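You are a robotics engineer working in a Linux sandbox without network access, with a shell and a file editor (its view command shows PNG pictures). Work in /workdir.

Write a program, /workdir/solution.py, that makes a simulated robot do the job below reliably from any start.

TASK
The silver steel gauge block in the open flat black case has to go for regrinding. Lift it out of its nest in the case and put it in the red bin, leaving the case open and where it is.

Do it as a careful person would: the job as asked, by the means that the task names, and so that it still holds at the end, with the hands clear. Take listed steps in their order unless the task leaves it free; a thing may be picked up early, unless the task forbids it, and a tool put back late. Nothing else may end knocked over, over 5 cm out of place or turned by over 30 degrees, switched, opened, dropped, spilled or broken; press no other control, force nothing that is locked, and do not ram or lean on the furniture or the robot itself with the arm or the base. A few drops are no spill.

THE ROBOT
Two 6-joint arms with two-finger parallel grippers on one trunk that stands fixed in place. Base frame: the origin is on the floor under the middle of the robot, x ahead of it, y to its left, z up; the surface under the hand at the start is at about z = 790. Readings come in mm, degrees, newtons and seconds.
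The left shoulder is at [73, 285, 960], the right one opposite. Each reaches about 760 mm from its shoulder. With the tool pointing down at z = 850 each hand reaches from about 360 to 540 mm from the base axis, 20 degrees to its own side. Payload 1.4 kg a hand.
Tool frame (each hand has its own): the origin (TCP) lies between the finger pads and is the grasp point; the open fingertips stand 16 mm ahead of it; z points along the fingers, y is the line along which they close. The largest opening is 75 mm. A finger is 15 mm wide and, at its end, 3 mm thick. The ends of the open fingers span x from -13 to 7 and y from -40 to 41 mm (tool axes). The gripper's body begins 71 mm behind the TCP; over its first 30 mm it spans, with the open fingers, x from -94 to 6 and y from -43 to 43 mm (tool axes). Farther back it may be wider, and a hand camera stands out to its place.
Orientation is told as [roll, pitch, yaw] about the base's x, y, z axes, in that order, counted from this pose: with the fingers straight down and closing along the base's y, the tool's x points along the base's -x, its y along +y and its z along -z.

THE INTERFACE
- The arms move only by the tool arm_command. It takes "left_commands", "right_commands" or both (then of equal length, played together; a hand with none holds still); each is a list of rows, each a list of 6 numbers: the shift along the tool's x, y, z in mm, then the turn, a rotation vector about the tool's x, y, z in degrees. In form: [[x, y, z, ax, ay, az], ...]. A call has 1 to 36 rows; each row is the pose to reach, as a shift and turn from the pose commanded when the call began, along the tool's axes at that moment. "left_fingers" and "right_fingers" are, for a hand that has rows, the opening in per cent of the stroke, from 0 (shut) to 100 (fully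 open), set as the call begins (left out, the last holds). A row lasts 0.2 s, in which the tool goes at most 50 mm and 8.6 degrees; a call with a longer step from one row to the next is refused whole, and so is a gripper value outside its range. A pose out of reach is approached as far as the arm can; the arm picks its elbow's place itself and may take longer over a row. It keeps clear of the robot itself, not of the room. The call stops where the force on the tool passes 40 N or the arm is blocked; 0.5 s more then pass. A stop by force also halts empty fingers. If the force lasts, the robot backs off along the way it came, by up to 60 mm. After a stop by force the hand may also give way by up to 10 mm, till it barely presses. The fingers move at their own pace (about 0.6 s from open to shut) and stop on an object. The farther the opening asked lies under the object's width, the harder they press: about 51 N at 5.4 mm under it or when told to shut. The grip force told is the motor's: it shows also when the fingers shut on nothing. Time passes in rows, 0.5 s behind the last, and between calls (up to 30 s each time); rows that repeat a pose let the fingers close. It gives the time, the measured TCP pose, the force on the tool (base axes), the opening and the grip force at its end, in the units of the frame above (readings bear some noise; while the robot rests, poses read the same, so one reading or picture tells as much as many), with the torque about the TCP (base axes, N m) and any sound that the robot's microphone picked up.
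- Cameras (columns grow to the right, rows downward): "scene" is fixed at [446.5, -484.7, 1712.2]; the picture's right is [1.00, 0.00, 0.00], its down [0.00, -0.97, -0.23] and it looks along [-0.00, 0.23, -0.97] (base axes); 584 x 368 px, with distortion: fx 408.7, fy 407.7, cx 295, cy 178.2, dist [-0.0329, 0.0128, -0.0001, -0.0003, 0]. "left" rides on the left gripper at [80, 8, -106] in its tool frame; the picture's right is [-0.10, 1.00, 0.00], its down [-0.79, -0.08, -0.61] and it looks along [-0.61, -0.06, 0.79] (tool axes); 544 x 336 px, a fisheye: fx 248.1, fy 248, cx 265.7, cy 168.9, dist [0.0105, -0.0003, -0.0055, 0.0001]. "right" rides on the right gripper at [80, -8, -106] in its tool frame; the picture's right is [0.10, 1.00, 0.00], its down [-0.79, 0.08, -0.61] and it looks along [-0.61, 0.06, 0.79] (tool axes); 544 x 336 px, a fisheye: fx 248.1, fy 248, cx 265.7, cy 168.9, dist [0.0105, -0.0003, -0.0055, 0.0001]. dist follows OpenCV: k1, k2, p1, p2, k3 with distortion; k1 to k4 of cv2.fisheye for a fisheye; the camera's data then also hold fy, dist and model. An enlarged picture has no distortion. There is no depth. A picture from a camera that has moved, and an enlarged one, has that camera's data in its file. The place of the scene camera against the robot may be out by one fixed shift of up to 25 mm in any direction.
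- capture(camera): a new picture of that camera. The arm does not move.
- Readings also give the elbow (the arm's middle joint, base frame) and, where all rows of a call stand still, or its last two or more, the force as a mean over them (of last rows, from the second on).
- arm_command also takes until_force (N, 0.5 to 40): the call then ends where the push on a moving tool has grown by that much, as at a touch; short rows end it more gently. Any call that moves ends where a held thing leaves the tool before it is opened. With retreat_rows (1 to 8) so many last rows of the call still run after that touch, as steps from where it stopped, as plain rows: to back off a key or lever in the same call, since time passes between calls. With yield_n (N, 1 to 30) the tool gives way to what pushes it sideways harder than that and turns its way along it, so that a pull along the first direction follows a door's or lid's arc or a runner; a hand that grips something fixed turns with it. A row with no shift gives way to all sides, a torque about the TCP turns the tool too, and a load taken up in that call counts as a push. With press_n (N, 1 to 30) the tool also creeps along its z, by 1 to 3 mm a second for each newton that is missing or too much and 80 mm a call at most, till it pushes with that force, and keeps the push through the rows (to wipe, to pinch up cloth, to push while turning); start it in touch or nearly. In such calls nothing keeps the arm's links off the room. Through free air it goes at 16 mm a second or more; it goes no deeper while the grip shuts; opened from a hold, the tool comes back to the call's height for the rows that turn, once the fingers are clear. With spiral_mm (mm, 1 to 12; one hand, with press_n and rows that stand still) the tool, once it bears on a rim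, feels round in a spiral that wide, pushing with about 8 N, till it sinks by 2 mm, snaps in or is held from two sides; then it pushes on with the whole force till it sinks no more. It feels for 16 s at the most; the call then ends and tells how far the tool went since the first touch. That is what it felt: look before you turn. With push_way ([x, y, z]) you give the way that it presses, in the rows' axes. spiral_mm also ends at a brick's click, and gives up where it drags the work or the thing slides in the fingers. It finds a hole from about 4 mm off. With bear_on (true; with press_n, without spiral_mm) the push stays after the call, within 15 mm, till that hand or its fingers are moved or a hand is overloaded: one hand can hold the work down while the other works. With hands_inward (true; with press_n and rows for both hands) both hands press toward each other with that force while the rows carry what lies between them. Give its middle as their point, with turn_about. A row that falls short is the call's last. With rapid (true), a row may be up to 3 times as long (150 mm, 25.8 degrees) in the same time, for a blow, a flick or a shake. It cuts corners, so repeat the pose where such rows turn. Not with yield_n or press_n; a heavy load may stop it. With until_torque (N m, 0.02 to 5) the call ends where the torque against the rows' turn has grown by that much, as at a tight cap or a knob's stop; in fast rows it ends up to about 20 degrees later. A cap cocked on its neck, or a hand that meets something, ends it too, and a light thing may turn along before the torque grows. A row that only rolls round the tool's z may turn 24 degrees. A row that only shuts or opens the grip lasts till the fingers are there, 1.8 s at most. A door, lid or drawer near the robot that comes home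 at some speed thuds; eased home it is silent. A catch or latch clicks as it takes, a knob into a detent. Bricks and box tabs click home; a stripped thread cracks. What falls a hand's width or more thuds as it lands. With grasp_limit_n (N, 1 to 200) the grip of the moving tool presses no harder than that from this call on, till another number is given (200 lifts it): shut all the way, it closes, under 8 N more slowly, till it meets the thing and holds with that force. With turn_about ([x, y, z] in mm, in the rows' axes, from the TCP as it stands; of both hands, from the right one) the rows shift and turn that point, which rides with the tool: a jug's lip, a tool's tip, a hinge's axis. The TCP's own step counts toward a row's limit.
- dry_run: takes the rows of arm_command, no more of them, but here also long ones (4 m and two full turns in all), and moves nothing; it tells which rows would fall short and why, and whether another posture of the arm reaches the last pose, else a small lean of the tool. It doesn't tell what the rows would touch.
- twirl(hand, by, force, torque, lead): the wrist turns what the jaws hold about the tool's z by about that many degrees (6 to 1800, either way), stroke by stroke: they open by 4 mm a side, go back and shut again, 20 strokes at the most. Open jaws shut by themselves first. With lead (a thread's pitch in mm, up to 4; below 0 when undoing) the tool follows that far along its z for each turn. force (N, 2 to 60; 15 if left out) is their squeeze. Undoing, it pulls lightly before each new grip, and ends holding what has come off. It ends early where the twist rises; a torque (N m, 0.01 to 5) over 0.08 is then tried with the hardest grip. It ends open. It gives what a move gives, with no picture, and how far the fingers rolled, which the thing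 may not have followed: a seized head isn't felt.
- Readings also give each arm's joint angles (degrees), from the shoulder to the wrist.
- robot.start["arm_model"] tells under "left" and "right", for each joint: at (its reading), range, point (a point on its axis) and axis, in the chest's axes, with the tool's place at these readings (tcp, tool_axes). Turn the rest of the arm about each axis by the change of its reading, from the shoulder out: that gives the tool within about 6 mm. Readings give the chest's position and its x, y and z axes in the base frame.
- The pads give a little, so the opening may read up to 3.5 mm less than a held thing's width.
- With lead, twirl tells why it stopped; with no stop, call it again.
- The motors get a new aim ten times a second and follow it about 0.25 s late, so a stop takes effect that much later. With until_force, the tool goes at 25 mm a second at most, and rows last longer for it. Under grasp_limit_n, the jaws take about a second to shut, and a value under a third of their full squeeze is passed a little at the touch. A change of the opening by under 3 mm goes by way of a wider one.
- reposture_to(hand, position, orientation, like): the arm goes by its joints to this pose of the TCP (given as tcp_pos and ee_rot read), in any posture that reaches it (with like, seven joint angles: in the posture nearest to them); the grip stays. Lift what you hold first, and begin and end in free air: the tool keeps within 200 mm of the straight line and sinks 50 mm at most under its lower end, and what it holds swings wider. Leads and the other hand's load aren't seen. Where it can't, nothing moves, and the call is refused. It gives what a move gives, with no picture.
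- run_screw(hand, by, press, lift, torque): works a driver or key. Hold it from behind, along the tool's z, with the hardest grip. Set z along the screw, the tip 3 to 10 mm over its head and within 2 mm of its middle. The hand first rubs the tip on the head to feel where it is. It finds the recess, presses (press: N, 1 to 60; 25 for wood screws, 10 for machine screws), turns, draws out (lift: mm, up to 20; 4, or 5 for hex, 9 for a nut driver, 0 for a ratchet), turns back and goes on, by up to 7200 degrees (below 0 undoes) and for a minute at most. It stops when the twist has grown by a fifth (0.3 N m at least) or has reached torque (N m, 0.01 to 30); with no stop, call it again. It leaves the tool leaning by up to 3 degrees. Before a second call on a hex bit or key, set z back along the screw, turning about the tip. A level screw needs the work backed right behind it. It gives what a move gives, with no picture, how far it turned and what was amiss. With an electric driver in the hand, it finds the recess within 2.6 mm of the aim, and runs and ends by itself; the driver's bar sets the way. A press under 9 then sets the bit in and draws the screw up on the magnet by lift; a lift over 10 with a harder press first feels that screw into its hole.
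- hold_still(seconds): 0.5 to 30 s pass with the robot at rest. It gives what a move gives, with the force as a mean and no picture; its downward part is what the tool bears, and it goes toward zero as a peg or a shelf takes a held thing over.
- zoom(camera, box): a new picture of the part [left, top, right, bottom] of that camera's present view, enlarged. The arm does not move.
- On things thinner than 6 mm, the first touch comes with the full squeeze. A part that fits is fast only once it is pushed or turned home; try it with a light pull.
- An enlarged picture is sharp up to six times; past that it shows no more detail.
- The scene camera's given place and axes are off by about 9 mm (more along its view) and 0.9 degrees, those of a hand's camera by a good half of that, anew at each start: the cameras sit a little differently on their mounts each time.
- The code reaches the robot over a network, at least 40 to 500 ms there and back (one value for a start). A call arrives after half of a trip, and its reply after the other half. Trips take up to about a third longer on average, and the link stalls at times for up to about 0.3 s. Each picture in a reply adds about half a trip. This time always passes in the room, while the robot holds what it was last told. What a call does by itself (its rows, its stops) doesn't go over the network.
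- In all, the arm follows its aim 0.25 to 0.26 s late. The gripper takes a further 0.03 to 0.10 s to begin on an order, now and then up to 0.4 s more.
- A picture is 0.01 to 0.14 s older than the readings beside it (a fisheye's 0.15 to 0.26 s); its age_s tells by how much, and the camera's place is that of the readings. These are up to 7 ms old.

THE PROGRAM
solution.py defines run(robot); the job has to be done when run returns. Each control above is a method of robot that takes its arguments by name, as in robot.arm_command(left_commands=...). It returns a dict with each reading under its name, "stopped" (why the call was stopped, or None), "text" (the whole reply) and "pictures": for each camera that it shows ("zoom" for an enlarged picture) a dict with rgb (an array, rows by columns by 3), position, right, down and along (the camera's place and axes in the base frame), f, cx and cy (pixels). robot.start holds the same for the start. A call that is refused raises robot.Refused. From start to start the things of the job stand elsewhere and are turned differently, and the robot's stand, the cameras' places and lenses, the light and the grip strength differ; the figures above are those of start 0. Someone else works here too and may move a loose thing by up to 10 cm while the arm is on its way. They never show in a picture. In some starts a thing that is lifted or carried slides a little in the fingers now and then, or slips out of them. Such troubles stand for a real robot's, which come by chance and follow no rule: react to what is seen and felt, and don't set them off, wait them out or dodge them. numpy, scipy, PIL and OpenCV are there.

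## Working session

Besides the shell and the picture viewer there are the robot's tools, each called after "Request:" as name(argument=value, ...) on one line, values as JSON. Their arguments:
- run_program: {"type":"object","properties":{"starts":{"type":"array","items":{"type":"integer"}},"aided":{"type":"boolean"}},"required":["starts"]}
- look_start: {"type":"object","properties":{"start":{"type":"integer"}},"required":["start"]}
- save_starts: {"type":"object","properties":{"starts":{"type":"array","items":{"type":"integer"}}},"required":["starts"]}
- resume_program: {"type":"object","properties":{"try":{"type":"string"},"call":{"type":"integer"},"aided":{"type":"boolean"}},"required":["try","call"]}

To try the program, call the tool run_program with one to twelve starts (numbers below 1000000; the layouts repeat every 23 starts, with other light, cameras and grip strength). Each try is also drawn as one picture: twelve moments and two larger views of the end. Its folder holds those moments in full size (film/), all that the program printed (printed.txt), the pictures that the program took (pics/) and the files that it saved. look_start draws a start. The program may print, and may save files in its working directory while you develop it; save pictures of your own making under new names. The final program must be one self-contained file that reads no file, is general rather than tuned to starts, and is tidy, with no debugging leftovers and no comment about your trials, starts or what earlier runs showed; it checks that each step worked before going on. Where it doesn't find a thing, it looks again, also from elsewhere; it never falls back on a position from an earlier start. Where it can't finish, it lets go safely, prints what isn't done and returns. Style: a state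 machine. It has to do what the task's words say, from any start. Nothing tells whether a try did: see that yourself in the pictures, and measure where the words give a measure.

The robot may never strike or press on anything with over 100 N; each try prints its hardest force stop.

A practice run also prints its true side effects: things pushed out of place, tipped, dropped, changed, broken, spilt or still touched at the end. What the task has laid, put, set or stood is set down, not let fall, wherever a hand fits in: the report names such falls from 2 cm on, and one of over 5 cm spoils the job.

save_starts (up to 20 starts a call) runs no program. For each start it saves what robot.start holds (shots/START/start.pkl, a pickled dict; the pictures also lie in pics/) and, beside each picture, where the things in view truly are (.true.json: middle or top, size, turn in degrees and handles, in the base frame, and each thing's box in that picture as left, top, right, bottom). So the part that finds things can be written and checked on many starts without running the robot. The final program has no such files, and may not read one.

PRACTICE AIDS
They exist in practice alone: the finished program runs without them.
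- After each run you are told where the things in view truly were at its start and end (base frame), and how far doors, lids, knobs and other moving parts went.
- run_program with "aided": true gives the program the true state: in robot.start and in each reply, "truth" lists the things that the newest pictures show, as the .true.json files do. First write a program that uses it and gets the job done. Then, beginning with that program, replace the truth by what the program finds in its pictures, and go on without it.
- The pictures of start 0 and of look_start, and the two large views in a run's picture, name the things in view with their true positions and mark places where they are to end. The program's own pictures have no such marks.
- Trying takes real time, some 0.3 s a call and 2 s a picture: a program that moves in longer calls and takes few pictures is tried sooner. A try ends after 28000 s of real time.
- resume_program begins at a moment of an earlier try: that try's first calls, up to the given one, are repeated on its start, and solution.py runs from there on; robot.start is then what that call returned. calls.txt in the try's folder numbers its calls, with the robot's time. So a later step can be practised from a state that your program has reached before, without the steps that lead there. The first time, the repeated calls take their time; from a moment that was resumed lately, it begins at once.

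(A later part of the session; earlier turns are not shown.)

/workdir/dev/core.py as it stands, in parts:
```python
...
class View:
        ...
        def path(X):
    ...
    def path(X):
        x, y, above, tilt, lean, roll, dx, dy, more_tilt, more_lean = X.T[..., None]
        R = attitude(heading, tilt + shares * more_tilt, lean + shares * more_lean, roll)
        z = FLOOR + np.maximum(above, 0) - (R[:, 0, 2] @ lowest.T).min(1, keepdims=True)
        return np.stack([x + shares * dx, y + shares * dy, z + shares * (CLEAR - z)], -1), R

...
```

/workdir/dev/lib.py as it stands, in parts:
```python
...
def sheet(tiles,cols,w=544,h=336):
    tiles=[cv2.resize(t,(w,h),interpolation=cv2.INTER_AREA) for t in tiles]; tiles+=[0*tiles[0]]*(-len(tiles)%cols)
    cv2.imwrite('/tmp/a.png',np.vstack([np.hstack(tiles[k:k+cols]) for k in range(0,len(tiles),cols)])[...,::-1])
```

```bash
cd /workdir && cat dev/p2_vision.py && cat dev/wrap.py
```

```text
# ---------------------------------------------------------------- vision

Fit = namedtuple("Fit", "pose share count")   # share and count of outline points that lie on edges


def sample(image, uv):
    return map_coordinates(image, [uv[..., 1], uv[..., 0]], order=1, mode="nearest")


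def grow(mask, pixels):
    return cv2.dilate(mask, cv2.getStructuringElement(cv2.MORPH_ELLIPSE, (2 * pixels + 1,) * 2))


class View:
    """A picture with its camera model and a mask of the pixels that show nothing of the room."""

    def __init__(self, picture):
        rgb = cv2.GaussianBlur(np.asarray(picture["rgb"], np.float32), (0, 0), 0.8)
        self.red, self.green, self.blue = cv2.split(rgb)
        self.height, self.width = self.red.shape
        u, _, v = np.linalg.svd(np.column_stack([picture["right"], picture["down"], picture["along"]]))
        self.pose = Pose(picture["position"], u @ v)
        self.focal = np.array([picture["f"], picture.get("fy", picture["f"])])
        self.centre = np.array([picture["cx"], picture["cy"]])
        self.fisheye = picture.get("model") == "fisheye"
        self.dist = picture.get("dist", np.zeros(4))
        self.hidden = np.zeros(self.red.shape, np.float32)
        if self.fisheye:
            rows, columns = np.indices(self.red.shape)
            self.hidden[np.hypot(columns - self.centre[0], rows - self.centre[1]) > 1.05 * self.focal[0]] = 1

    def project(self, points):
        q = self.pose.local(points)
        xy, z, k = q[..., :2], q[..., 2:], self.dist
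        r = np.maximum(np.linalg.norm(xy, axis=-1, keepdims=True), 1e-9)
        if self.fisheye:
            angle = np.arctan2(r, z)
            s = np.minimum(angle, 1.4) ** 2
            scale = angle / r * (1 + s * (k[0] + s * (k[1] + s * (k[2] + s * k[3]))))
        else:
            z = np.maximum(z, 1.0)
            s = np.minimum((r / z) ** 2, 1.5)
            scale = (1 + s * (k[0] + s * k[1])) / z
        return self.centre + self.focal * xy * scale

    def shows(self, uv, margin=3):
        inside = ((uv > margin) & (uv < np.array([self.width, self.height]) - 1 - margin)).all(-1)
        return inside & (sample(self.hidden, uv) < 0.5)

    def hide(self, solids, margin):
        """Blank out convex solids, each given by its corners."""
        mask = np.zeros(self.red.shape, np.uint8)
        for corners in solids:
            uv = np.clip(self.project(corners), -2e4, 2e4)
            cv2.fillConvexPoly(mask, cv2.convexHull(np.round(uv).astype(np.int32)), 1)
        self.hidden = np.maximum(self.hidden, grow(mask, margin))

    def from_above(self, image, plane, half, step):
        """The image laid onto a plane, a square round its origin: values, validity, local x and y."""
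        x, y = np.meshgrid(*[np.arange(-half, half + step / 2, step)] * 2)
        uv = self.project(plane(np.dstack([x, y, 0 * x])))
        return sample(image, uv), self.shows(uv, 1), x, y

    def warmth(self):
        """Red minus blue, scaled so that the wooden table reads 1 and anything grey near 0."""
        warm = self.red - self.blue
        wood = (warm > 0.35 * self.red) & (self.green - self.blue > 0.45 * warm) & (self.red > 70)
        return warm / (np.median(warm[wood]) if wood.sum() > 100 else 100.0)

    def redness(self):
        return (self.red - 2 * self.green + self.blue) / (self.red + 10)


def fit_outline(view, shape, pose, image, reaches, spread, contrast, prior=None, pivot=0.0):
    """Move a shape till its silhouette lies on edges where the image falls towards the outside.

    reaches: the search width in pixels of each round; contrast: the least slope that counts as an edge;
    spread: how far the pose may plausibly be shifted from the prior, and turned about a point pivot mm over it.
    """
    prior = prior or pose
    at_pivot = np.eye(6)
    at_pivot[:3, 3:] = np.radians(np.cross(np.eye(3), pivot * prior.R[:, 2])).T
    firmness = at_pivot.T @ np.diag(np.asarray(spread, float) ** -2) @ at_pivot
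    inliers = np.zeros(1, bool)
    for reach in reaches:
        uv = view.project(pose(shape.points))
        tangent = view.project(pose(shape.points + 0.5 * shape.directions)) - uv
        normal = tangent[:, ::-1] * [1, -1] / np.maximum(np.linalg.norm(tangent, axis=1, keepdims=True), 1e-9)
        mask = shape.mask(view, pose).astype(np.float32)
        side = sample(mask, uv - 1.8 * normal) - sample(mask, uv + 1.8 * normal)
        use = (abs(side) > 0.7) & view.shows(uv)
        if use.sum() < 8:
            return Fit(pose, 0.0, 0)
        points, uv, normal = shape.points[use], uv[use], (normal * np.sign(side)[:, None])[use]

        offsets = np.arange(-reach - 1, reach + 1.1, 0.5)
        probes = uv[:, None] + offsets[:, None] * normal[:, None]
        profile = sample(image, probes)
        offsets = offsets[2:-2]
        slope = (profile[:, :-4] - profile[:, 4:]) / 2 * view.shows(probes[:, 2:-2], 1)
        peak = np.clip(np.argmax(slope * np.exp(-0.5 * (offsets / reach) ** 2), 1), 1, len(offsets) - 2)
        before, best, after = (slope[np.arange(len(peak)), peak + i] for i in (-1, 0, 1))
        between = 0.5 * (before - after) / np.minimum(before - 2 * best + after, -1e-9)
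        miss, found = offsets[peak] + 0.5 * np.clip(between, -1, 1), best > contrast

        jacobian = np.column_stack([((view.project(pose.nudged(0.1 * e)(points)) - uv) * normal).sum(1) / 0.1
                                    for e in np.eye(6)])
        pull, step = pose.step_to(prior), np.zeros(6)
        for scale in np.geomspace(reach, max(0.7, reach / 5), 6):
            weight = 0.3 * found / (scale * (1 + ((miss - jacobian @ step) / scale) ** 2)) ** 2
            step = np.linalg.solve(jacobian.T @ (jacobian * weight[:, None]) + firmness,
                                   jacobian.T @ (weight * miss) + firmness @ pull)
        pose, inliers = pose.nudged(step), found & (abs(miss - jacobian @ step) < 1.8)
    return Fit(pose, inliers.mean(), int(inliers.sum()))


def slide_over(view, shape, votes, starts):
    """From each start, slide a shape over the table till it covers the most votes; best first."""
    shrink = 3 if view.fisheye else 2
    small = cv2.resize(votes[:view.height // shrink * shrink, :view.width // shrink * shrink], None,
                       fx=1 / shrink, fy=1 / shrink, interpolation=cv2.INTER_AREA)
    flat, free = np.diag([1, 1, 0, 0, 0, 0.6])[[0, 1, 5]], np.diag([1, 1, 1, 0.3, 0.3, 0.6])

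    def covered(pose):
        return float((small * shape.mask(view, pose, shrink)).sum())

    results = []
    for pose in starts:
        best = covered(pose)
        for moves in (24 * flat, 10 * free, 4 * free) if view.fisheye else (24 * flat, 10 * flat, 4 * flat):
            for _ in range(14):
                score, trial = max(((covered(p), p) for p in map(pose.nudged, np.vstack([moves, -moves]))),
                                   key=lambda item: item[0])
                if score <= best:
                    break
                best, pose = score, trial
        results.append((best, pose))
    return [pose for _, pose in sorted(results, key=lambda item: -item[0])]


def best_outline(view, shape, poses, image, votes):
    """Refine rough poses on the edges and return the fit that covers the most votes, if it is sound."""
    reaches = (16, 12, 8, 6, 4, 3, 3) if view.fisheye else (5, 3, 3)
    spread = (25, 25, 20, 6, 6, 15) if view.fisheye else (25, 25, 15, 0.7, 0.7, 15)
    fits = [fit_outline(view, shape, pose, image, reaches, spread, 0.04) for pose in poses]
    covered = [votes[shape.mask(view, fit.pose) > 0] for fit in fits]
    fit, inside = max(zip(fits, covered), key=lambda item: item[1].sum())
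    seen = fit.count >= 30 and fit.share > (0.72 if view.fisheye else 0.3)
    on_table = in_work_area(fit.pose.p) and not fit.pose.differs(levelled(fit.pose), 90, 17)
    return fit.pose if seen and on_table and (inside > 0.5).sum() > 6 * (inside < -0.5).sum() else None


def bin_images(view):
    """An image that is high on the bin, label included, and each pixel's vote for being bin."""
    redness = view.redness()
    outlines, _ = cv2.findContours((redness > 0.25).astype(np.uint8), cv2.RETR_EXTERNAL, cv2.CHAIN_APPROX_SIMPLE)
    filled = cv2.drawContours(np.zeros(redness.shape, np.uint8), outlines, -1, 1, -1)
    image = np.clip(2.5 * redness, -0.3, 1)
    image[cv2.erode(filled, np.ones((5, 5), np.uint8)) > 0] = 1
    against = np.where((view.fisheye | (view.warmth() > 0.5)) & (redness < 0.12), -1.0, -0.1)
    return image, (np.where(filled > 0, 1.0, against) * (1 - view.hidden)).astype(np.float32)


def covers_red(view, bin_pose, votes):
    """Whether the bin's silhouette and the red in the view are the same."""
    mask = BIN_SHAPE.mask(view, bin_pose)
    wrong = (votes[mask > 0] < -0.5).sum() + (votes[grow(mask, 30) > mask] > 0.5).sum()
    return wrong < 0.08 * (votes[mask > 0] > 0.5).sum()


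def find_bin(view, guess=None):
    """Search the whole view for the red bin."""
    image, votes = bin_images(view)
    red, valid, x, y = view.from_above(view.redness(), WORK_MIDDLE.slid(0, 0, z=BIN_HEIGHT / 2), 480, 6)
    blob = (red > 0.4) & valid & in_work_area(WORK_MIDDLE(np.dstack([x, y, 0 * x])))
    if blob.sum() < 60:
        return None
    best = np.argmax(cv2.GaussianBlur(blob.astype(np.float32), (0, 0), 10))
    starts = [WORK_MIDDLE.slid(x.flat[best], y.flat[best], yaw) for yaw in range(0, 360, 45)]
    poses = slide_over(view, BIN_SHAPE, votes, starts + ([guess] if guess else []))[:2]
    pose = best_outline(view, BIN_SHAPE, poses + [poses[0].slid(0, 0, 180)], image, votes)
    return pose if pose and (not view.fisheye or covers_red(view, pose, votes)) else None


def shows_front(view, bin_pose):
    """Whether the view tells the bin's low front from its back."""
    votes = bin_images(view)[1]
    as_fitted, reversed_ = (votes[BIN_SHAPE.mask(view, bin_pose.slid(0, 0, yaw)) > 0].sum() for yaw in (0, 180))
    return as_fitted > 1.025 * reversed_


def follow_bin(view, bin_pose, front_known):
    """Refit the bin, of which only a part need show, close to where it was last seen; None if it is not there."""
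    image, votes = bin_images(view)
    fits, spread = [], (7, 7, 7, 2.5, 2.5, 2)
    for yaw in (0,) if front_known else (0, 180):
        prior = bin_pose.slid(0, 0, yaw)
        for start, wide in ((prior, (24, 16)), (slide_over(view, BIN_SHAPE, votes, [prior])[0], ())):
            fit = fit_outline(view, BIN_SHAPE, start, image, wide + (12, 8, 6, 4), spread, 0.04, prior, PIVOT)
            fit = fit_outline(view, BIN_SHAPE, fit.pose, image, (8, 6, 4, 3, 3), spread, 0.04, None, PIVOT)
            if (fit.share > 0.75 and fit.count >= 30 and not fit.pose.differs(prior, 60, 12)
                    and covers_red(view, fit.pose, votes)):
                fits.append(fit._replace(pose=fit.pose.slid(0, 0, -yaw)))
    return max(fits, key=lambda fit: fit.share).pose if fits else None


def black_patches(view):
    """Frames on the table at black patches of the case's size, the clearest first."""
    warmth, valid, x, y = view.from_above(view.warmth(), WORK_MIDDLE, 480, 5)
    red = view.from_above(view.red, WORK_MIDDLE, 480, 5)[0]
    wood = valid & (warmth > 0.6)
    if not wood.any():
        return []
    black = (valid & (warmth < 0.5) & (red < 0.7 * np.median(red[wood]))).astype(np.float32)
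    ring = cv2.circle(np.zeros((61, 61), np.float32), (30, 30), 27, 1, 6)
    score = cv2.GaussianBlur(black, (0, 0), 7) - 2 * cv2.filter2D(black, -1, ring / ring.sum())
    score *= in_work_area(WORK_MIDDLE(np.dstack([x, y, 0 * x])))
    peaks = np.flatnonzero((score > 0.3) & (score == maximum_filter(score, 40)))
    return [WORK_MIDDLE.slid(x.flat[i], y.flat[i]) for i in sorted(peaks, key=lambda i: -score.flat[i])]


def fit_case(view, starts):
    """The open case, from the most promising of some rough poses."""
    votes = (np.clip(5 * (0.45 - view.warmth()), -1, 1) * (1 - view.hidden)).astype(np.float32)
    return best_outline(view, CASE_SHAPE, slide_over(view, CASE_SHAPE, votes, starts)[:4], -view.red / 128, votes)


def find_case(view, around):
    """Search for the open case round a frame on the table."""
    return fit_case(view, [around.slid(0, 0, yaw).slid(x, 0) for yaw in range(0, 360, 45) for x in (-70, -10)])


def follow_case(view, case):
    """Refit the case close to where it was last seen; None if it is not there."""
    pose = fit_case(view, [case])
    return pose if pose and not pose.differs(case, 25, 8) else None


def steel_image(view):
    """The steel's top outshines black plastic, wood and red plastic alike in the blue channel."""
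    return np.log(view.blue + 15)


def spot_blocks(view, floor, half, sizes, least=0.12):
    """Rough blocks at bright rectangles on a floor, round its origin, the clearest first."""
    step = 1.0 if half < 150 else 2.0
    u, v = np.meshgrid(*[np.arange(-26, 26.1, step)] * 2)
    yaws, spots = np.arange(0, 180, 12), []
    for size in sizes:
        plane, long, wide = floor.slid(0, 0, z=size[2]), size[0] / 2, size[1] / 2
        image, valid, x, y = view.from_above(steel_image(view), plane, half, step)
        scores = []
        for yaw in np.radians(yaws):
            a, b = u * np.cos(yaw) + v * np.sin(yaw), v * np.cos(yaw) - u * np.sin(yaw)
            core = (abs(a) < long - 1.5) & (abs(b) < wide - 1.5)
            quarters = [core & (i * a >= 0) & (j * b >= 0) for i in (-1, 1) for j in (-1, 1)]
            borders = [(abs(i * p - edge - 4.5) < 2.6) & (abs(q) < span)
                       for i in (-1, 1) for p, edge, q, span in ((a, long, b, wide), (b, wide, a, long))]
            inner, outer = (np.array([cv2.filter2D(image, -1, part.astype(np.float32) / part.sum()) for part in parts])
                            for parts in (quarters, borders))
            margin = inner.min(0) - outer.max(0)
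            scores.append((margin + inner.mean(0) - outer.mean(0)) / 2 * (margin > 0))
        score = np.max(scores, 0) * cv2.erode(valid.astype(np.uint8), np.ones((int(24 / step),) * 2, np.uint8))
        peaks = np.flatnonzero((score > least) & (score == maximum_filter(score, int(30 / step))))
        turn = yaws[np.argmax(scores, 0)]
        spots += [(score.flat[i], Block(plane.slid(x.flat[i], y.flat[i], turn.flat[i]), size)) for i in peaks]
    return [block for _, block in sorted(spots, key=lambda spot: -spot[0]) if in_work_area(block.pose.p)]


def fit_block(view, rough, level):
    """Fit the block's upper face; level says that its height and tilt are known from the floor."""
    pixels_per_mm = view.focal[0] / np.linalg.norm(rough.pose.p - view.pose.p)
    reaches = np.array([4, 3, 2, 1.2, 0.8, 0.5] if level else [7, 5, 3, 2, 1.2, 0.8, 0.5, 0.4])
    spread = (10, 10, 0.7, 0.3, 0.3, 15) if level else (10, 10, 5, 6, 6, 15)
    return fit_outline(view, TOP_SHAPES[rough.size], rough.pose, steel_image(view),
                       np.maximum(reaches * pixels_per_mm, 2.5).round(), spread, 0.02)


def fit_fingers(view, tool, gap):
    """Fit the fingertips' outline against the table or the bin; None if it is not clear."""
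    fingers = [finger_sections(gap, side) for side in (-1, 1)]
    shape = Shape([face for sections in fingers for face in prism(*sections[:2])], 1.5)
    ends = shape.points[:, 2] > FINGER[1, 0] + 1
    shape.points, shape.directions = shape.points[ends], shape.directions[ends]
    image, spread = -view.warmth() - view.red / 256, (5, 5, 5, 0.5, 0.5, 0.5)
    starts = [tool.slid(x, y) for x in (-7, 0, 7) for y in (-6, 0, 6)]
    fit = max((fit_outline(view, shape, start, image, (10, 8, 6, 4, 3, 3), spread, 0.08, tool) for start in starts),
              key=lambda fit: fit.count)
    return fit if fit.share > 0.8 and fit.count >= 30 else None


def hand_solids(gap, holding):
    """Convex pieces, in tool axes, that cover what the hand camera sees of the hand."""
    solids = [BODY.reshape(-1, 3)]
    for side in (-1, 1):
        sections = finger_sections(gap, side)
        solids += [np.vstack(pair) for pair in zip(sections, sections[1:])]
    if holding:
        solids.append(box(20, gap / 2, -4, 30) + [2, 0, 0])
    return solids



import pickle as _pk
class _Log:
    def __init__(s,r): s.r=r; s.start=r.start; s.Refused=r.Refused; s.log=[('start',{},r.start)]; s.T={}; s.see(r.start)
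    def see(s,rep):
        for t in rep.get('truth') or []:
            if 'centre' in t and t['name'] in('gauge block','rework bin','gauge case'):
                k=(t['centre'],t.get('yaw'),t.get('tilt'))
                if s.T.get(t['name'])!=k and (t['name'] in s.T) and (t['name']!='gauge block' or k[0][2]<830): print('      TRUTH',t['name'],k)
                s.T[t['name']]=k
    def __getattr__(s,n):
        def f(**k):
            rep=getattr(s.r,n)(**k); s.log.append((n,k,rep)); s.see(rep)
            if rep.get('stopped') or 'out of reach' in rep['text'] or 'sound' in rep['text']: print('      CALL',len(s.log)-1,rep.get('stopped'),[l for l in rep['text'].split('\n') if 'reach' in l or 'sound' in l],rep.get('right_tcp_pos'),rep.get('right_finger_gap'))
            return rep
        return f
_run=run
def run(robot):
    np.set_printoptions(suppress=True,legacy='1.25')
    L=_Log(robot)
    try: _run(L)
    finally: _pk.dump(L.log,open('log.pkl','wb'))
```

```bash
cd /workdir && ls runs | tail -20 && cat dev/showlog.py dev/lib.py && cat runs/019_start17/printed.txt | cut -c1-220 | head -190
```

```text
008_start8
008_start9
009_start6
010_start8
011_start8
012_start6
013_start6
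014_start8
017_start11
017_start12
017_start23
018_start11
018_start12
018_start23
019_start12
019_start13
019_start14
019_start15
019_start16
019_start17
import pickle,sys,numpy as np
np.set_printoptions(suppress=True,legacy='1.25')
L=pickle.load(open(sys.argv[1]+'/log.pkl','rb'))
a,b=int(sys.argv[2]),int(sys.argv[3])
for i,(n,k,r) in enumerate(L):
    if a<=i<=b:
        kk={x:(len(v) if 'commands' in x else v) for x,v in k.items()}
        blk=[(t.get('centre'),t.get('yaw'),t.get('tilt')) for t in r.get('truth') or [] if t['name']=='gauge block']
        print(i,n,kk,r.get('time'),r.get('right_tcp_pos'),r.get('right_ee_rot'),'F',r.get('right_force'),'gap',r.get('right_finger_gap'),r.get('right_gripper_force'),blk,r.get('stopped') or '')
        if len(sys.argv)>4: print(r['text'])
import sys,pickle,glob,time,json; sys.path.insert(0,'dev')
from core import *
import core
np.set_printoptions(suppress=True,precision=1,linewidth=220,legacy='1.25')
class Rb:
    def capture(s,camera): return s.rep
def replay(run):
    """yield (index, kind, args, reply, arm) with arm state (reading, calibrated mount, holding) as in the run"""
    L=pickle.load(open(f'runs/{run}/log.pkl','rb')); r=Rb(); r.start=L[0][2]; a=Arm(r)
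    for i,(n,k,rep) in enumerate(L):
        if n=='arm_command':
            a.reading=rep; a.holding=5<a.gap<35 and rep['right_gripper_force']>20
        if n=='capture' and k['camera']=='right' and a.mount.share<0.95 and a.gap>70:
            r.rep=rep; a.calibrate()
        yield i,n,k,rep,a
def draw(view,pic,items):
    im=np.array(pic['rgb']).copy()
    for shape,pose,col in items:
        if pose is None: continue
        cs,_=cv2.findContours(shape.mask(view,pose),cv2.RETR_LIST,cv2.CHAIN_APPROX_NONE); cv2.drawContours(im,cs,-1,col,1)
    return im
def sheet(tiles,cols,w=544,h=336):
    tiles=[cv2.resize(t,(w,h),interpolation=cv2.INTER_AREA) for t in tiles]; tiles+=[0*tiles[0]]*(-len(tiles)%cols)
    cv2.imwrite('/tmp/a.png',np.vstack([np.hstack(tiles[k:k+cols]) for k in range(0,len(tiles),cols)])[...,::-1])
   0.0 s  clear_left_arm
   2.7 s  survey
      survey [ 486. -327.  790.] [array([600., -60., 790.])]
   2.7 s  calibrate
      fingers (1.0, 115, array([ 4.7, -2. ,  2.6, -0.1, -0.1, -0. ]))
   7.4 s  view_bin
      bin [ 480.3 -328.9  785.6] [ 2.4  1.3 65.3] True
   9.8 s  view_case
      case (array([543.2, -76.1, 783.8]), array([ 1.3,  1.6, -1.3]))
  13.7 s  view_block
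      sight [543. -76. 784.] bin None case [543.8 -77.3 783.4]
      block (30.0, 20.0, 9.0) True (array([ 542.6, -114.9,  796. ]), 0.8, 66, array([-0.4,  0.5,  0.6,  0.1, -0. ,  0.2]))
      block (30.0, 20.0, 9.0) False (array([ 542. , -115.1,  797.5]), 1.0, 82, array([-1. ,  0.3,  2.1,  0.2, -1.4, -0.1]))
  15.7 s  plan
      grasp 10 7.1 34 [ 539. -115.  806.   26.   -9.   21.]
      release 5 17.6 [ 535. -355.  804.   25.   -7.   16.]
  15.7 s  approach
      scene bin [-1.1 -1.4  5.5 -0.2 -0.2 -0.4]
      case [ 5.9 -1.2  3.   0.7 -0.5  0.5]
      block (30.0, 20.0, 9.0) False (array([ 548.2, -116.6,  799.5]), 1.0, 82, array([ 0. , -0.1, -0.5, -0.7,  0.6, -0.4]))
      scene bin [ 0.2 -0.2  0.4 -0.1 -0.1 -0. ]
      case [ 0.6 -1.2 -0.5 -0.2  0.2 -0. ]
      block (30.0, 20.0, 9.0) False (array([ 549.2, -117.8,  798.7]), 1.0, 82, array([ 0.4, -0.1, -0.5,  0.6, -0.2,  0.4]))
      TRUTH gauge block ([548.0, -50.0, 798.0], -103.0, 0)
      case [ 1.4 -0.7  0.6  0.1 -0.3 -0.1]
      block (30.0, 20.0, 9.0) False (array([ 554. , -119.1,  801.5]), 0.33, 27, array([ 3.5, -0.5,  2.3, -1.3, -3.2, -1.8]))
  35.5 s  view_block
      sight [ 549. -117.  785.] bin [ 474.5 -329.6  779.3] case [543.8 -76.4 785.4]
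      block (30.0, 20.0, 9.0) True (array([542.3, -45.7, 799.7]), 0.73, 60, array([ 0.4, -1.1,  0.2,  0.1, -0. , -1.3]))
      block (30.0, 20.0, 9.0) False (array([541.3, -47. , 802.1]), 1.0, 82, array([-0.6, -2.4,  2.6,  1.3, -1.6, -0.7]))
  37.9 s  plan
      grasp 7 9.0 38 [538. -46. 811.  24. -17.  39.]
      release 5 17.6 [ 538. -356.  804.   28.   -8.   15.]
  37.9 s  approach
      scene bin [-0.1  0.3  0.1  0.1  0.1  0. ]
      case [ 4.2 -0.8 -1.4  0.7 -1.2  0.2]
      block (30.0, 20.0, 9.0) False (array([545.3, -47.2, 799.7]), 1.0, 82, array([ 0.3,  0.8, -1.3, -1.7,  0.5,  0. ]))
      scene bin [ 0.2  0.4 -0.9  0.  -0.  -0. ]
      case [ 0.9 -0.7 -0.2 -0.  -0.2  0.2]
      block (30.0, 20.0, 9.0) False (array([546.3, -47.9, 799.2]), 1.0, 82, array([ 0.3,  0.1, -0.3,  0. ,  0. , -0. ]))
      case [ 1.6 -1.   0.8 -0.1 -0.7  0. ]
      block (30.0, 20.0, 9.0) False (array([548.8, -49.4, 801.1]), 0.59, 48, array([ 1.1, -0.5,  1.2, -2.9, -9.2, -1. ]))
  57.6 s  view_block
      sight [546. -47. 786.] bin None case [543.7 -78.1 782.6]
      block (30.0, 20.0, 9.0) True (array([542.1, -47.2, 796.7]), 0.78, 64, array([-1.3, -0.6,  0.3,  0. , -0.1, -0.7]))
      block (30.0, 20.0, 9.0) False (array([540.3, -48.3, 800.3]), 1.0, 82, array([-3.1, -1.7,  3.8,  1. , -0.2, -0.6]))
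  60.6 s  plan
      grasp 7 9.0 38 [536. -48. 809.  25. -18.  38.]
      release 5 18.0 [ 540. -355.  804.   29.   -8.   16.]
  60.6 s  approach
      scene bin [-0.2 -0.2  0.5 -0.   0.1  0.1]
      case [4.8 1.3 1.6 0.9 0.1 0.4]
      block (30.0, 20.0, 9.0) False (array([545.5, -46.8, 799.8]), 1.0, 82, array([ 0.6,  0.4, -2.5, -1.2, -0.8, -0. ]))
      scene bin [ 0.   0.2 -0.3  0.  -0.  -0.1]
      case [ 0.8 -1.7 -0.5 -0.2 -0.2  0.1]
      block (30.0, 20.0, 9.0) False (array([545.8, -48.5, 799.7]), 0.95, 78, array([-0.4, -0. ,  0.5, -0.3,  0.5, -0.5]))
      case [ 1.8 -1.7  0.2 -0.1  0.  -0.2]
      block (30.0, 20.0, 9.0) False (array([548.2, -50.7, 801.2]), 0.63, 52, array([ 0.5, -0.5,  1.3, -3.7, -8.2, -2.5]))
  76.9 s  grip
      near [-4.7 -2.1 -2.3]
      case [-0.   0.7  0.1  0.  -0.5  0.1]
      block (30.0, 20.0, 9.0) False (array([550.8, -50.3, 799.7]), 0.67, 55, array([ 2.8, -0.2, -1.7, -0.6, -1.7,  0.2]))
      near [-4.4 -1.7 -3.2]
      case [-0.2 -0.2  0.4  0.   0.4 -0.1]
      block (30.0, 20.0, 9.0) False (array([549.5, -50.2, 801.1]), 0.63, 52, array([-1.3,  0.2,  1. ,  0.8, -0.4,  1.3]))
      near [-4.8  1.  -0.1]
      TRUTH gauge block ([553.0, -49.0, 798.0], -105.0, 0)
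      TRUTH gauge case ([554.0, -79.0, 796.0], -92.0, 0)
      at [-2.  -0.9  0.6 -0.7 -0.   0.2] [1.0, 0.6, -0.2]
      gap 18.6 20.0
  89.4 s  lift
      TRUTH gauge block ([549.0, -50.0, 822.0], -105.0, 0)
      risen [ 2.3 -0.9  0.2  0.5  0.1 -0.1]
  93.6 s  enter_bin
      bin [ 3.  -1.7  1.7  0.5 -1.4  0.7] off [ 3.2  1.1 15.2 -0.5 -1.8 -0.1]
      bin [ 0.5 -0.9  0.3  0.3  0.  -0. ] off [-1.7  1.5 -5.2 -0.2  0.9 -0.3]
      bin [ 1.1  0.2 -0.2  0.1  0.2 -0.9] off [ 0.8  0.6  4.8 -0.2 -0.2 -0.2]
 101.6 s  set_down
      TRUTH gauge block ([553.0, -360.0, 801.0], -114.0, 10)
      TRUTH gauge block ([554.0, -360.0, 801.0], -114.0, 10)
      at [-6.9  1.5 -4.8  0.   2.  -0. ] [3.6, -0.4, 0.4]
      TRUTH gauge block ([555.0, -360.0, 798.0], -114.0, 0)
 112.3 s  verify
      sight [ 555. -361.  785.] bin [ 480.4 -327.9  788. ] case [555.8 -70.4 794.6]
      block (30.0, 20.0, 9.0) False (array([ 553.1, -354.1,  795.8]), 1.0, 82, array([ 0.8,  0.4, -3.2, -0.3, -0.3,  5.4]))
 116.2 s  check_case
      case [ -8.5  -3.7 -11.3   0.2   0.7   0.3]
 121.4 s  rest
 125.3 s  report
done: the gauge block lies in the red bin, and the case is open in its place
```

```bash
cd /workdir && python3 dev/showlog.py runs/019_start17 0 80 | cut -c1-260; ls runs/019_start17/pics | head -80
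```

```text
0 start {} 0.0 [298.4, -257.3, 959.2] [0.4, -0.1, 0.0] F [-0.6, -1.6, 0.0] gap 75.1 0.1 [([550.0, -118.0, 798.0], -90.0, 0)] 
1 arm_command {'left_commands': 10} 2.7 [298.4, -257.3, 959.2] [0.4, -0.1, 0.0] F [-0.2, -0.4, -0.2] gap 75.1 0.0 [([550.0, -118.0, 798.0], -90.0, 0)] 
2 capture {'camera': 'scene'} None None None F None gap None None [([550.0, -118.0, 798.0], -90.0, 0)] 
3 arm_command {'right_commands': 4, 'right_fingers': 100.0} 4.7 [298.4, -257.4, 959.2] [0.4, -0.1, 0.0] F [-0.8, 0.0, -1.3] gap 75.1 0.0 [([550.0, -118.0, 798.0], -90.0, 0)] 
4 arm_command {'right_commands': 10} 7.4 [474.8, -328.9, 1037.4] [0.2, -21.9, -4.5] F [-5.3, 1.1, -3.2] gap 75.1 0.1 [([550.0, -118.0, 798.0], -90.0, 0)] 
5 capture {'camera': 'right'} None None None F None gap None None [([550.0, -118.0, 798.0], -90.0, 0)] 
6 arm_command {'right_commands': 6} 9.8 [379.5, -355.2, 1045.4] [0.0, -10.1, -9.9] F [2.7, -0.1, 1.0] gap 75.1 0.0 [([550.0, -118.0, 798.0], -90.0, 0)] 
7 capture {'camera': 'right'} None None None F None gap None None [([550.0, -118.0, 798.0], -90.0, 0)] 
8 arm_command {'right_commands': 13} 13.7 [476.7, -105.2, 989.1] [0.3, -13.8, 24.9] F [-10.1, -4.9, -5.5] gap 75.1 0.1 [([550.0, -118.0, 798.0], -90.0, 0)] 
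9 capture {'camera': 'right'} None None None F None gap None None [([550.0, -118.0, 798.0], -90.0, 0)] 
10 arm_command {'right_commands': 3} 15.7 [488.2, -101.7, 993.1] [0.3, -16.5, 24.7] F [-3.2, -0.3, -2.1] gap 75.1 0.1 [([550.0, -118.0, 798.0], -90.0, 0)] 
11 capture {'camera': 'right'} None None None F None gap None None [([550.0, -118.0, 798.0], -90.0, 0)] 
12 zoom {'camera': 'right', 'box': [176, 0, 356, 160]} None None None F None gap None None [([550.0, -118.0, 798.0], -90.0, 0)] 
13 zoom {'camera': 'right', 'box': [198, 19, 278, 99]} None None None F None gap None None [([550.0, -118.0, 798.0], -90.0, 0)] 
14 zoom {'camera': 'right', 'box': [198, 19, 278, 99]} None None None F None gap None None [([550.0, -118.0, 798.0], -90.0, 0)] 
15 arm_command {'right_commands': 4, 'right_fingers': 45.529749652749736} 22.8 [489.7, -101.4, 994.3] [0.0, -16.6, 24.7] F [-2.3, -0.2, 0.2] gap 34.3 0.0 [([550.0, -118.0, 798.0], -90.0, 0)] 
16 arm_command {'right_commands': 8} 25.2 [548.6, -114.9, 970.0] [2.3, -28.1, -1.4] F [5.2, 3.2, 2.6] gap 34.3 0.0 [([550.0, -118.0, 798.0], -90.0, 0)] 
17 capture {'camera': 'right'} None None None F None gap None None [([550.0, -118.0, 798.0], -90.0, 0)] 
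18 arm_command {'right_commands': 5} 27.2 [542.0, -116.6, 912.7] [1.8, -26.6, -1.6] F [6.0, 3.1, 1.0] gap 34.3 0.1 [([550.0, -118.0, 798.0], -90.0, 0)] 
19 capture {'camera': 'scene'} None None None F None gap None None [([550.0, -118.0, 798.0], -90.0, 0)] 
20 capture {'camera': 'right'} None None None F None gap None None [([550.0, -118.0, 798.0], -90.0, 0)] 
21 zoom {'camera': 'right', 'box': [229, 11, 309, 91]} None None None F None gap None None [([550.0, -118.0, 798.0], -90.0, 0)] 
22 arm_command {'right_commands': 4} 29.9 [548.4, -115.5, 884.3] [2.5, -28.2, -2.1] F [-0.3, 1.2, 1.8] gap 34.3 0.0 [([550.0, -118.0, 798.0], -90.0, 0)] 
23 capture {'camera': 'scene'} None None None F None gap None None [([550.0, -118.0, 798.0], -90.0, 0)] 
24 capture {'camera': 'right'} None None None F None gap None None [([550.0, -118.0, 798.0], -90.0, 0)] 
25 zoom {'camera': 'right', 'box': [223, 22, 309, 108]} None None None F None gap None None [([550.0, -118.0, 798.0], -90.0, 0)] 
26 arm_command {'right_commands': 4} 32.5 [548.9, -117.2, 840.3] [2.8, -28.3, -2.0] F [0.4, 0.6, 1.6] gap 34.3 0.1 [([548.0, -50.0, 798.0], -103.0, 0)] 
27 capture {'camera': 'right'} None None None F None gap None None [([548.0, -50.0, 798.0], -103.0, 0)] 
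28 zoom {'camera': 'right', 'box': [215, 63, 317, 165]} None None None F None gap None None [([548.0, -50.0, 798.0], -103.0, 0)] 
29 arm_command {'right_commands': 8} 35.5 [557.0, -120.6, 981.9] [3.4, -29.7, -2.6] F [-11.2, -4.4, -3.3] gap 34.3 0.0 [([548.0, -50.0, 798.0], -103.0, 0)] 
30 arm_command {'right_commands': 8} 37.9 [500.7, -136.3, 994.9] [-0.2, -16.3, 19.9] F [-0.1, -0.5, 0.7] gap 34.3 0.1 [([548.0, -50.0, 798.0], -103.0, 0)] 
31 capture {'camera': 'right'} None None None F None gap None None [([548.0, -50.0, 798.0], -103.0, 0)] 
32 zoom {'camera': 'right', 'box': [178, 0, 360, 155]} None None None F None gap None None [([548.0, -50.0, 798.0], -103.0, 0)] 
33 zoom {'camera': 'right', 'box': [281, 47, 361, 127]} None None None F None gap None None [([548.0, -50.0, 798.0], -103.0, 0)] 
34 zoom {'camera': 'right', 'box': [281, 47, 361, 127]} None None None F None gap None None [([548.0, -50.0, 798.0], -103.0, 0)] 
35 arm_command {'right_commands': 4, 'right_fingers': 50.75961883022071} 43.7 [499.9, -136.8, 990.5] [-0.2, -15.8, 20.2] F [1.7, 0.4, 2.5] gap 38.1 0.0 [([548.0, -50.0, 798.0], -103.0, 0)] 
36 arm_command {'right_commands': 13} 47.1 [540.9, -57.5, 983.1] [4.4, -32.9, -15.6] F [-6.2, -4.5, -2.6] gap 38.1 0.0 [([548.0, -50.0, 798.0], -103.0, 0)] 
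37 capture {'camera': 'right'} None None None F None gap None None [([548.0, -50.0, 798.0], -103.0, 0)] 
38 arm_command {'right_commands': 5} 49.1 [536.0, -57.9, 913.6] [1.9, -30.3, -14.5] F [-6.4, -4.9, -3.4] gap 38.1 0.0 [([548.0, -50.0, 798.0], -103.0, 0)] 
39 capture {'camera': 'scene'} None None None F None gap None None [([548.0, -50.0, 798.0], -103.0, 0)] 
40 capture {'camera': 'right'} None None None F None gap None None [([548.0, -50.0, 798.0], -103.0, 0)] 
41 zoom {'camera': 'right', 'box': [245, 6, 325, 86]} None None None F None gap None None [([548.0, -50.0, 798.0], -103.0, 0)] 
42 arm_command {'right_commands': 4} 51.9 [541.6, -50.7, 881.1] [2.4, -31.2, -14.6] F [1.9, -0.2, 1.0] gap 38.1 0.0 [([548.0, -50.0, 798.0], -103.0, 0)] 
43 capture {'camera': 'scene'} None None None F None gap None None [([548.0, -50.0, 798.0], -103.0, 0)] 
44 capture {'camera': 'right'} None None None F None gap None None [([548.0, -50.0, 798.0], -103.0, 0)] 
45 zoom {'camera': 'right', 'box': [231, 25, 318, 112]} None None None F None gap None None [([548.0, -50.0, 798.0], -103.0, 0)] 
46 arm_command {'right_commands': 4} 54.5 [544.7, -47.6, 839.1] [2.0, -30.8, -14.4] F [-4.5, -4.5, 1.8] gap 38.1 0.0 [([548.0, -50.0, 798.0], -103.0, 0)] 
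47 capture {'camera': 'right'} None None None F None gap None None [([548.0, -50.0, 798.0], -103.0, 0)] 
48 zoom {'camera': 'right', 'box': [217, 64, 320, 167]} None None None F None gap None None [([548.0, -50.0, 798.0], -103.0, 0)] 
49 arm_command {'right_commands': 8} 57.6 [544.8, -53.8, 979.5] [4.2, -34.2, -15.7] F [-1.5, -2.5, -1.3] gap 38.1 0.1 [([548.0, -50.0, 798.0], -103.0, 0)] 
50 arm_command {'right_commands': 11} 60.6 [489.5, -77.2, 987.2] [-0.2, -18.2, 27.0] F [3.9, 2.3, 1.6] gap 38.1 0.1 [([548.0, -50.0, 798.0], -103.0, 0)] 
51 capture {'camera': 'right'} None None None F None gap None None [([548.0, -50.0, 798.0], -103.0, 0)] 
52 zoom {'camera': 'right', 'box': [176, 0, 359, 161]} None None None F None gap None None [([548.0, -50.0, 798.0], -103.0, 0)] 
53 zoom {'camera': 'right', 'box': [229, 32, 309, 112]} None None None F None gap None None [([548.0, -50.0, 798.0], -103.0, 0)] 
54 zoom {'camera': 'right', 'box': [229, 32, 309, 112]} None None None F None gap None None [([548.0, -50.0, 798.0], -103.0, 0)] 
55 arm_command {'right_commands': 4, 'right_fingers': 50.774712121515456} 66.6 [489.5, -77.5, 987.2] [-0.2, -18.2, 27.0] F [4.7, 2.2, 1.0] gap 38.1 0.1 [([548.0, -50.0, 798.0], -103.0, 0)] 
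56 arm_command {'right_commands': 11} 69.5 [540.2, -54.6, 973.5] [3.3, -32.9, -15.2] F [5.0, 3.0, 1.4] gap 38.1 0.0 [([548.0, -50.0, 798.0], -103.0, 0)] 
57 capture {'camera': 'right'} None None None F None gap None None [([548.0, -50.0, 798.0], -103.0, 0)] 
58 arm_command {'right_commands': 5} 71.6 [535.7, -54.6, 912.8] [1.3, -31.2, -14.5] F [5.8, 3.3, 0.8] gap 38.1 0.1 [([548.0, -50.0, 798.0], -103.0, 0)] 
59 capture {'camera': 'scene'} None None None F None gap None None [([548.0, -50.0, 798.0], -103.0, 0)] 
60 capture {'camera': 'right'} None None None F None gap None None [([548.0, -50.0, 798.0], -103.0, 0)] 
61 zoom {'camera': 'right', 'box': [242, 6, 322, 86]} None None None F None gap None None [([548.0, -50.0, 798.0], -103.0, 0)] 
62 arm_command {'right_commands': 4} 74.2 [542.8, -50.2, 884.4] [2.5, -32.3, -14.9] F [-1.8, -2.1, 1.7] gap 38.1 0.0 [([548.0, -50.0, 798.0], -103.0, 0)] 
63 capture {'camera': 'scene'} None None None F None gap None None [([548.0, -50.0, 798.0], -103.0, 0)] 
64 capture {'camera': 'right'} None None None F None gap None None [([548.0, -50.0, 798.0], -103.0, 0)] 
65 zoom {'camera': 'right', 'box': [230, 18, 316, 105]} None None None F None gap None None [([548.0, -50.0, 798.0], -103.0, 0)] 
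66 arm_command {'right_commands': 4} 76.9 [542.1, -50.3, 837.5] [1.1, -31.0, -14.2] F [-4.0, -2.3, -0.3] gap 38.1 0.0 [([548.0, -50.0, 798.0], -103.0, 0)] 
67 capture {'camera': 'right'} None None None F None gap None None [([548.0, -50.0, 798.0], -103.0, 0)] 
68 zoom {'camera': 'right', 'box': [221, 70, 323, 172]} None None None F None gap None None [([548.0, -50.0, 798.0], -103.0, 0)] 
69 arm_command {'right_commands': 2} 78.7 [542.6, -48.9, 836.2] [1.1, -31.0, -14.2] F [-5.1, -4.5, 0.4] gap 38.1 0.1 [([548.0, -50.0, 798.0], -103.0, 0)] 
70 capture {'camera': 'right'} None None None F None gap None None [([548.0, -50.0, 798.0], -103.0, 0)] 
71 zoom {'camera': 'right', 'box': [219, 73, 321, 176]} None None None F None gap None None [([548.0, -50.0, 798.0], -103.0, 0)] 
72 arm_command {'right_commands': 2} 80.5 [544.9, -46.6, 836.5] [1.5, -31.2, -14.4] F [-5.3, -4.0, -0.5] gap 38.1 0.1 [([548.0, -50.0, 798.0], -103.0, 0)] 
73 arm_command {'right_commands': 2} 81.7 [544.9, -46.6, 836.5] [1.5, -31.2, -14.4] F [-2.5, -1.5, 0.6] gap 38.1 0.0 [([548.0, -50.0, 798.0], -103.0, 0)] 
74 arm_command {'right_commands': 2} 82.8 [544.3, -47.6, 835.6] [1.3, -31.1, -14.4] F [1.5, 1.2, 1.2] gap 38.1 0.1 [([548.0, -50.0, 798.0], -103.0, 0)] 
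75 capture {'camera': 'right'} None None None F None gap None None [([548.0, -50.0, 798.0], -103.0, 0)] 
76 zoom {'camera': 'right', 'box': [216, 73, 318, 175]} None None None F None gap None None [([548.0, -50.0, 798.0], -103.0, 0)] 
77 arm_command {'right_commands': 9} 86.0 [546.0, -47.6, 808.0] [1.4, -41.6, -16.1] F [4.6, 3.6, 0.4] gap 38.1 0.1 [([553.0, -49.0, 798.0], -105.0, 0)] 
78 arm_command {'right_commands': 3} 87.3 [546.2, -47.9, 808.0] [1.5, -41.6, -16.2] F [1.0, 0.6, -0.2] gap 38.1 0.0 [([553.0, -49.0, 798.0], -105.0, 0)] 
79 capture {'camera': 'right'} None None None F None gap None None [([553.0, -49.0, 798.0], -105.0, 0)] 
80 arm_command {'right_commands': 4, 'right_fingers': 0.0} 89.4 [546.7, -47.7, 808.0] [1.6, -41.7, -16.3] F [0.7, -0.3, 0.0] gap 18.6 52.2 [([553.0, -49.0, 798.0], -105.0, 0)] 
000_left.json
000_left.png
000_right.json
000_right.png
000_scene.json
000_scene.png
002_scene.json
002_scene.png
005_right.json
005_right.png
008_right.json
008_right.png
010_right.json
010_right.png
013_right.json
013_right.png
014_zoom.json
014_zoom.png
015_zoom.json
015_zoom.png
016_zoom.json
016_zoom.png
020_right.json
020_right.png
022_scene.json
022_scene.png
023_right.json
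023_right.png
024_zoom.json
024_zoom.png
026_scene.json
026_scene.png
027_right.json
027_right.png
028_zoom.json
028_zoom.png
030_right.json
030_right.png
031_zoom.json
031_zoom.png
035_right.json
035_right.png
036_zoom.json
036_zoom.png
037_zoom.json
037_zoom.png
038_zoom.json
038_zoom.png
042_right.json
042_right.png
045_scene.json
045_scene.png
046_right.json
046_right.png
047_zoom.json
047_zoom.png
049_scene.json
049_scene.png
050_right.json
050_right.png
051_zoom.json
051_zoom.png
053_right.json
053_right.png
054_zoom.json
054_zoom.png
058_right.json
058_right.png
059_zoom.json
059_zoom.png
060_zoom.json
060_zoom.png
061_zoom.json
061_zoom.png
065_right.json
065_right.png
067_scene.json
067_scene.png
068_right.json
068_right.png
```

```bash
cd /workdir && cat > dev/pics.py <<'EOF'
import sys; sys.path.insert(0,'dev')
from lib import *
L=pickle.load(open(f'runs/{sys.argv[1]}/log.pkl','rb'))
tiles=[]
for i in map(int,sys.argv[3:]):
    for c,p in L[i][2]['pictures'].items():
        im=np.array(p['rgb']).copy(); h,w=im.shape[:2]
        s=min(544/w,420/h); im=cv2.resize(im,None,fx=s,fy=s,interpolation=cv2.INTER_AREA)
        t=np.zeros((420,544,3),np.uint8); t[:im.shape[0],:im.shape[1]]=im
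        cv2.putText(t,str(i),(5,20),0,0.7,(0,255,0),2); tiles.append(t)
sheet(tiles,int(sys.argv[2]),544,420)
EOF
python3 dev/pics.py 019_start17 3 13 33 45 48 68 79 67 25 28
```

```text
(no output)
```

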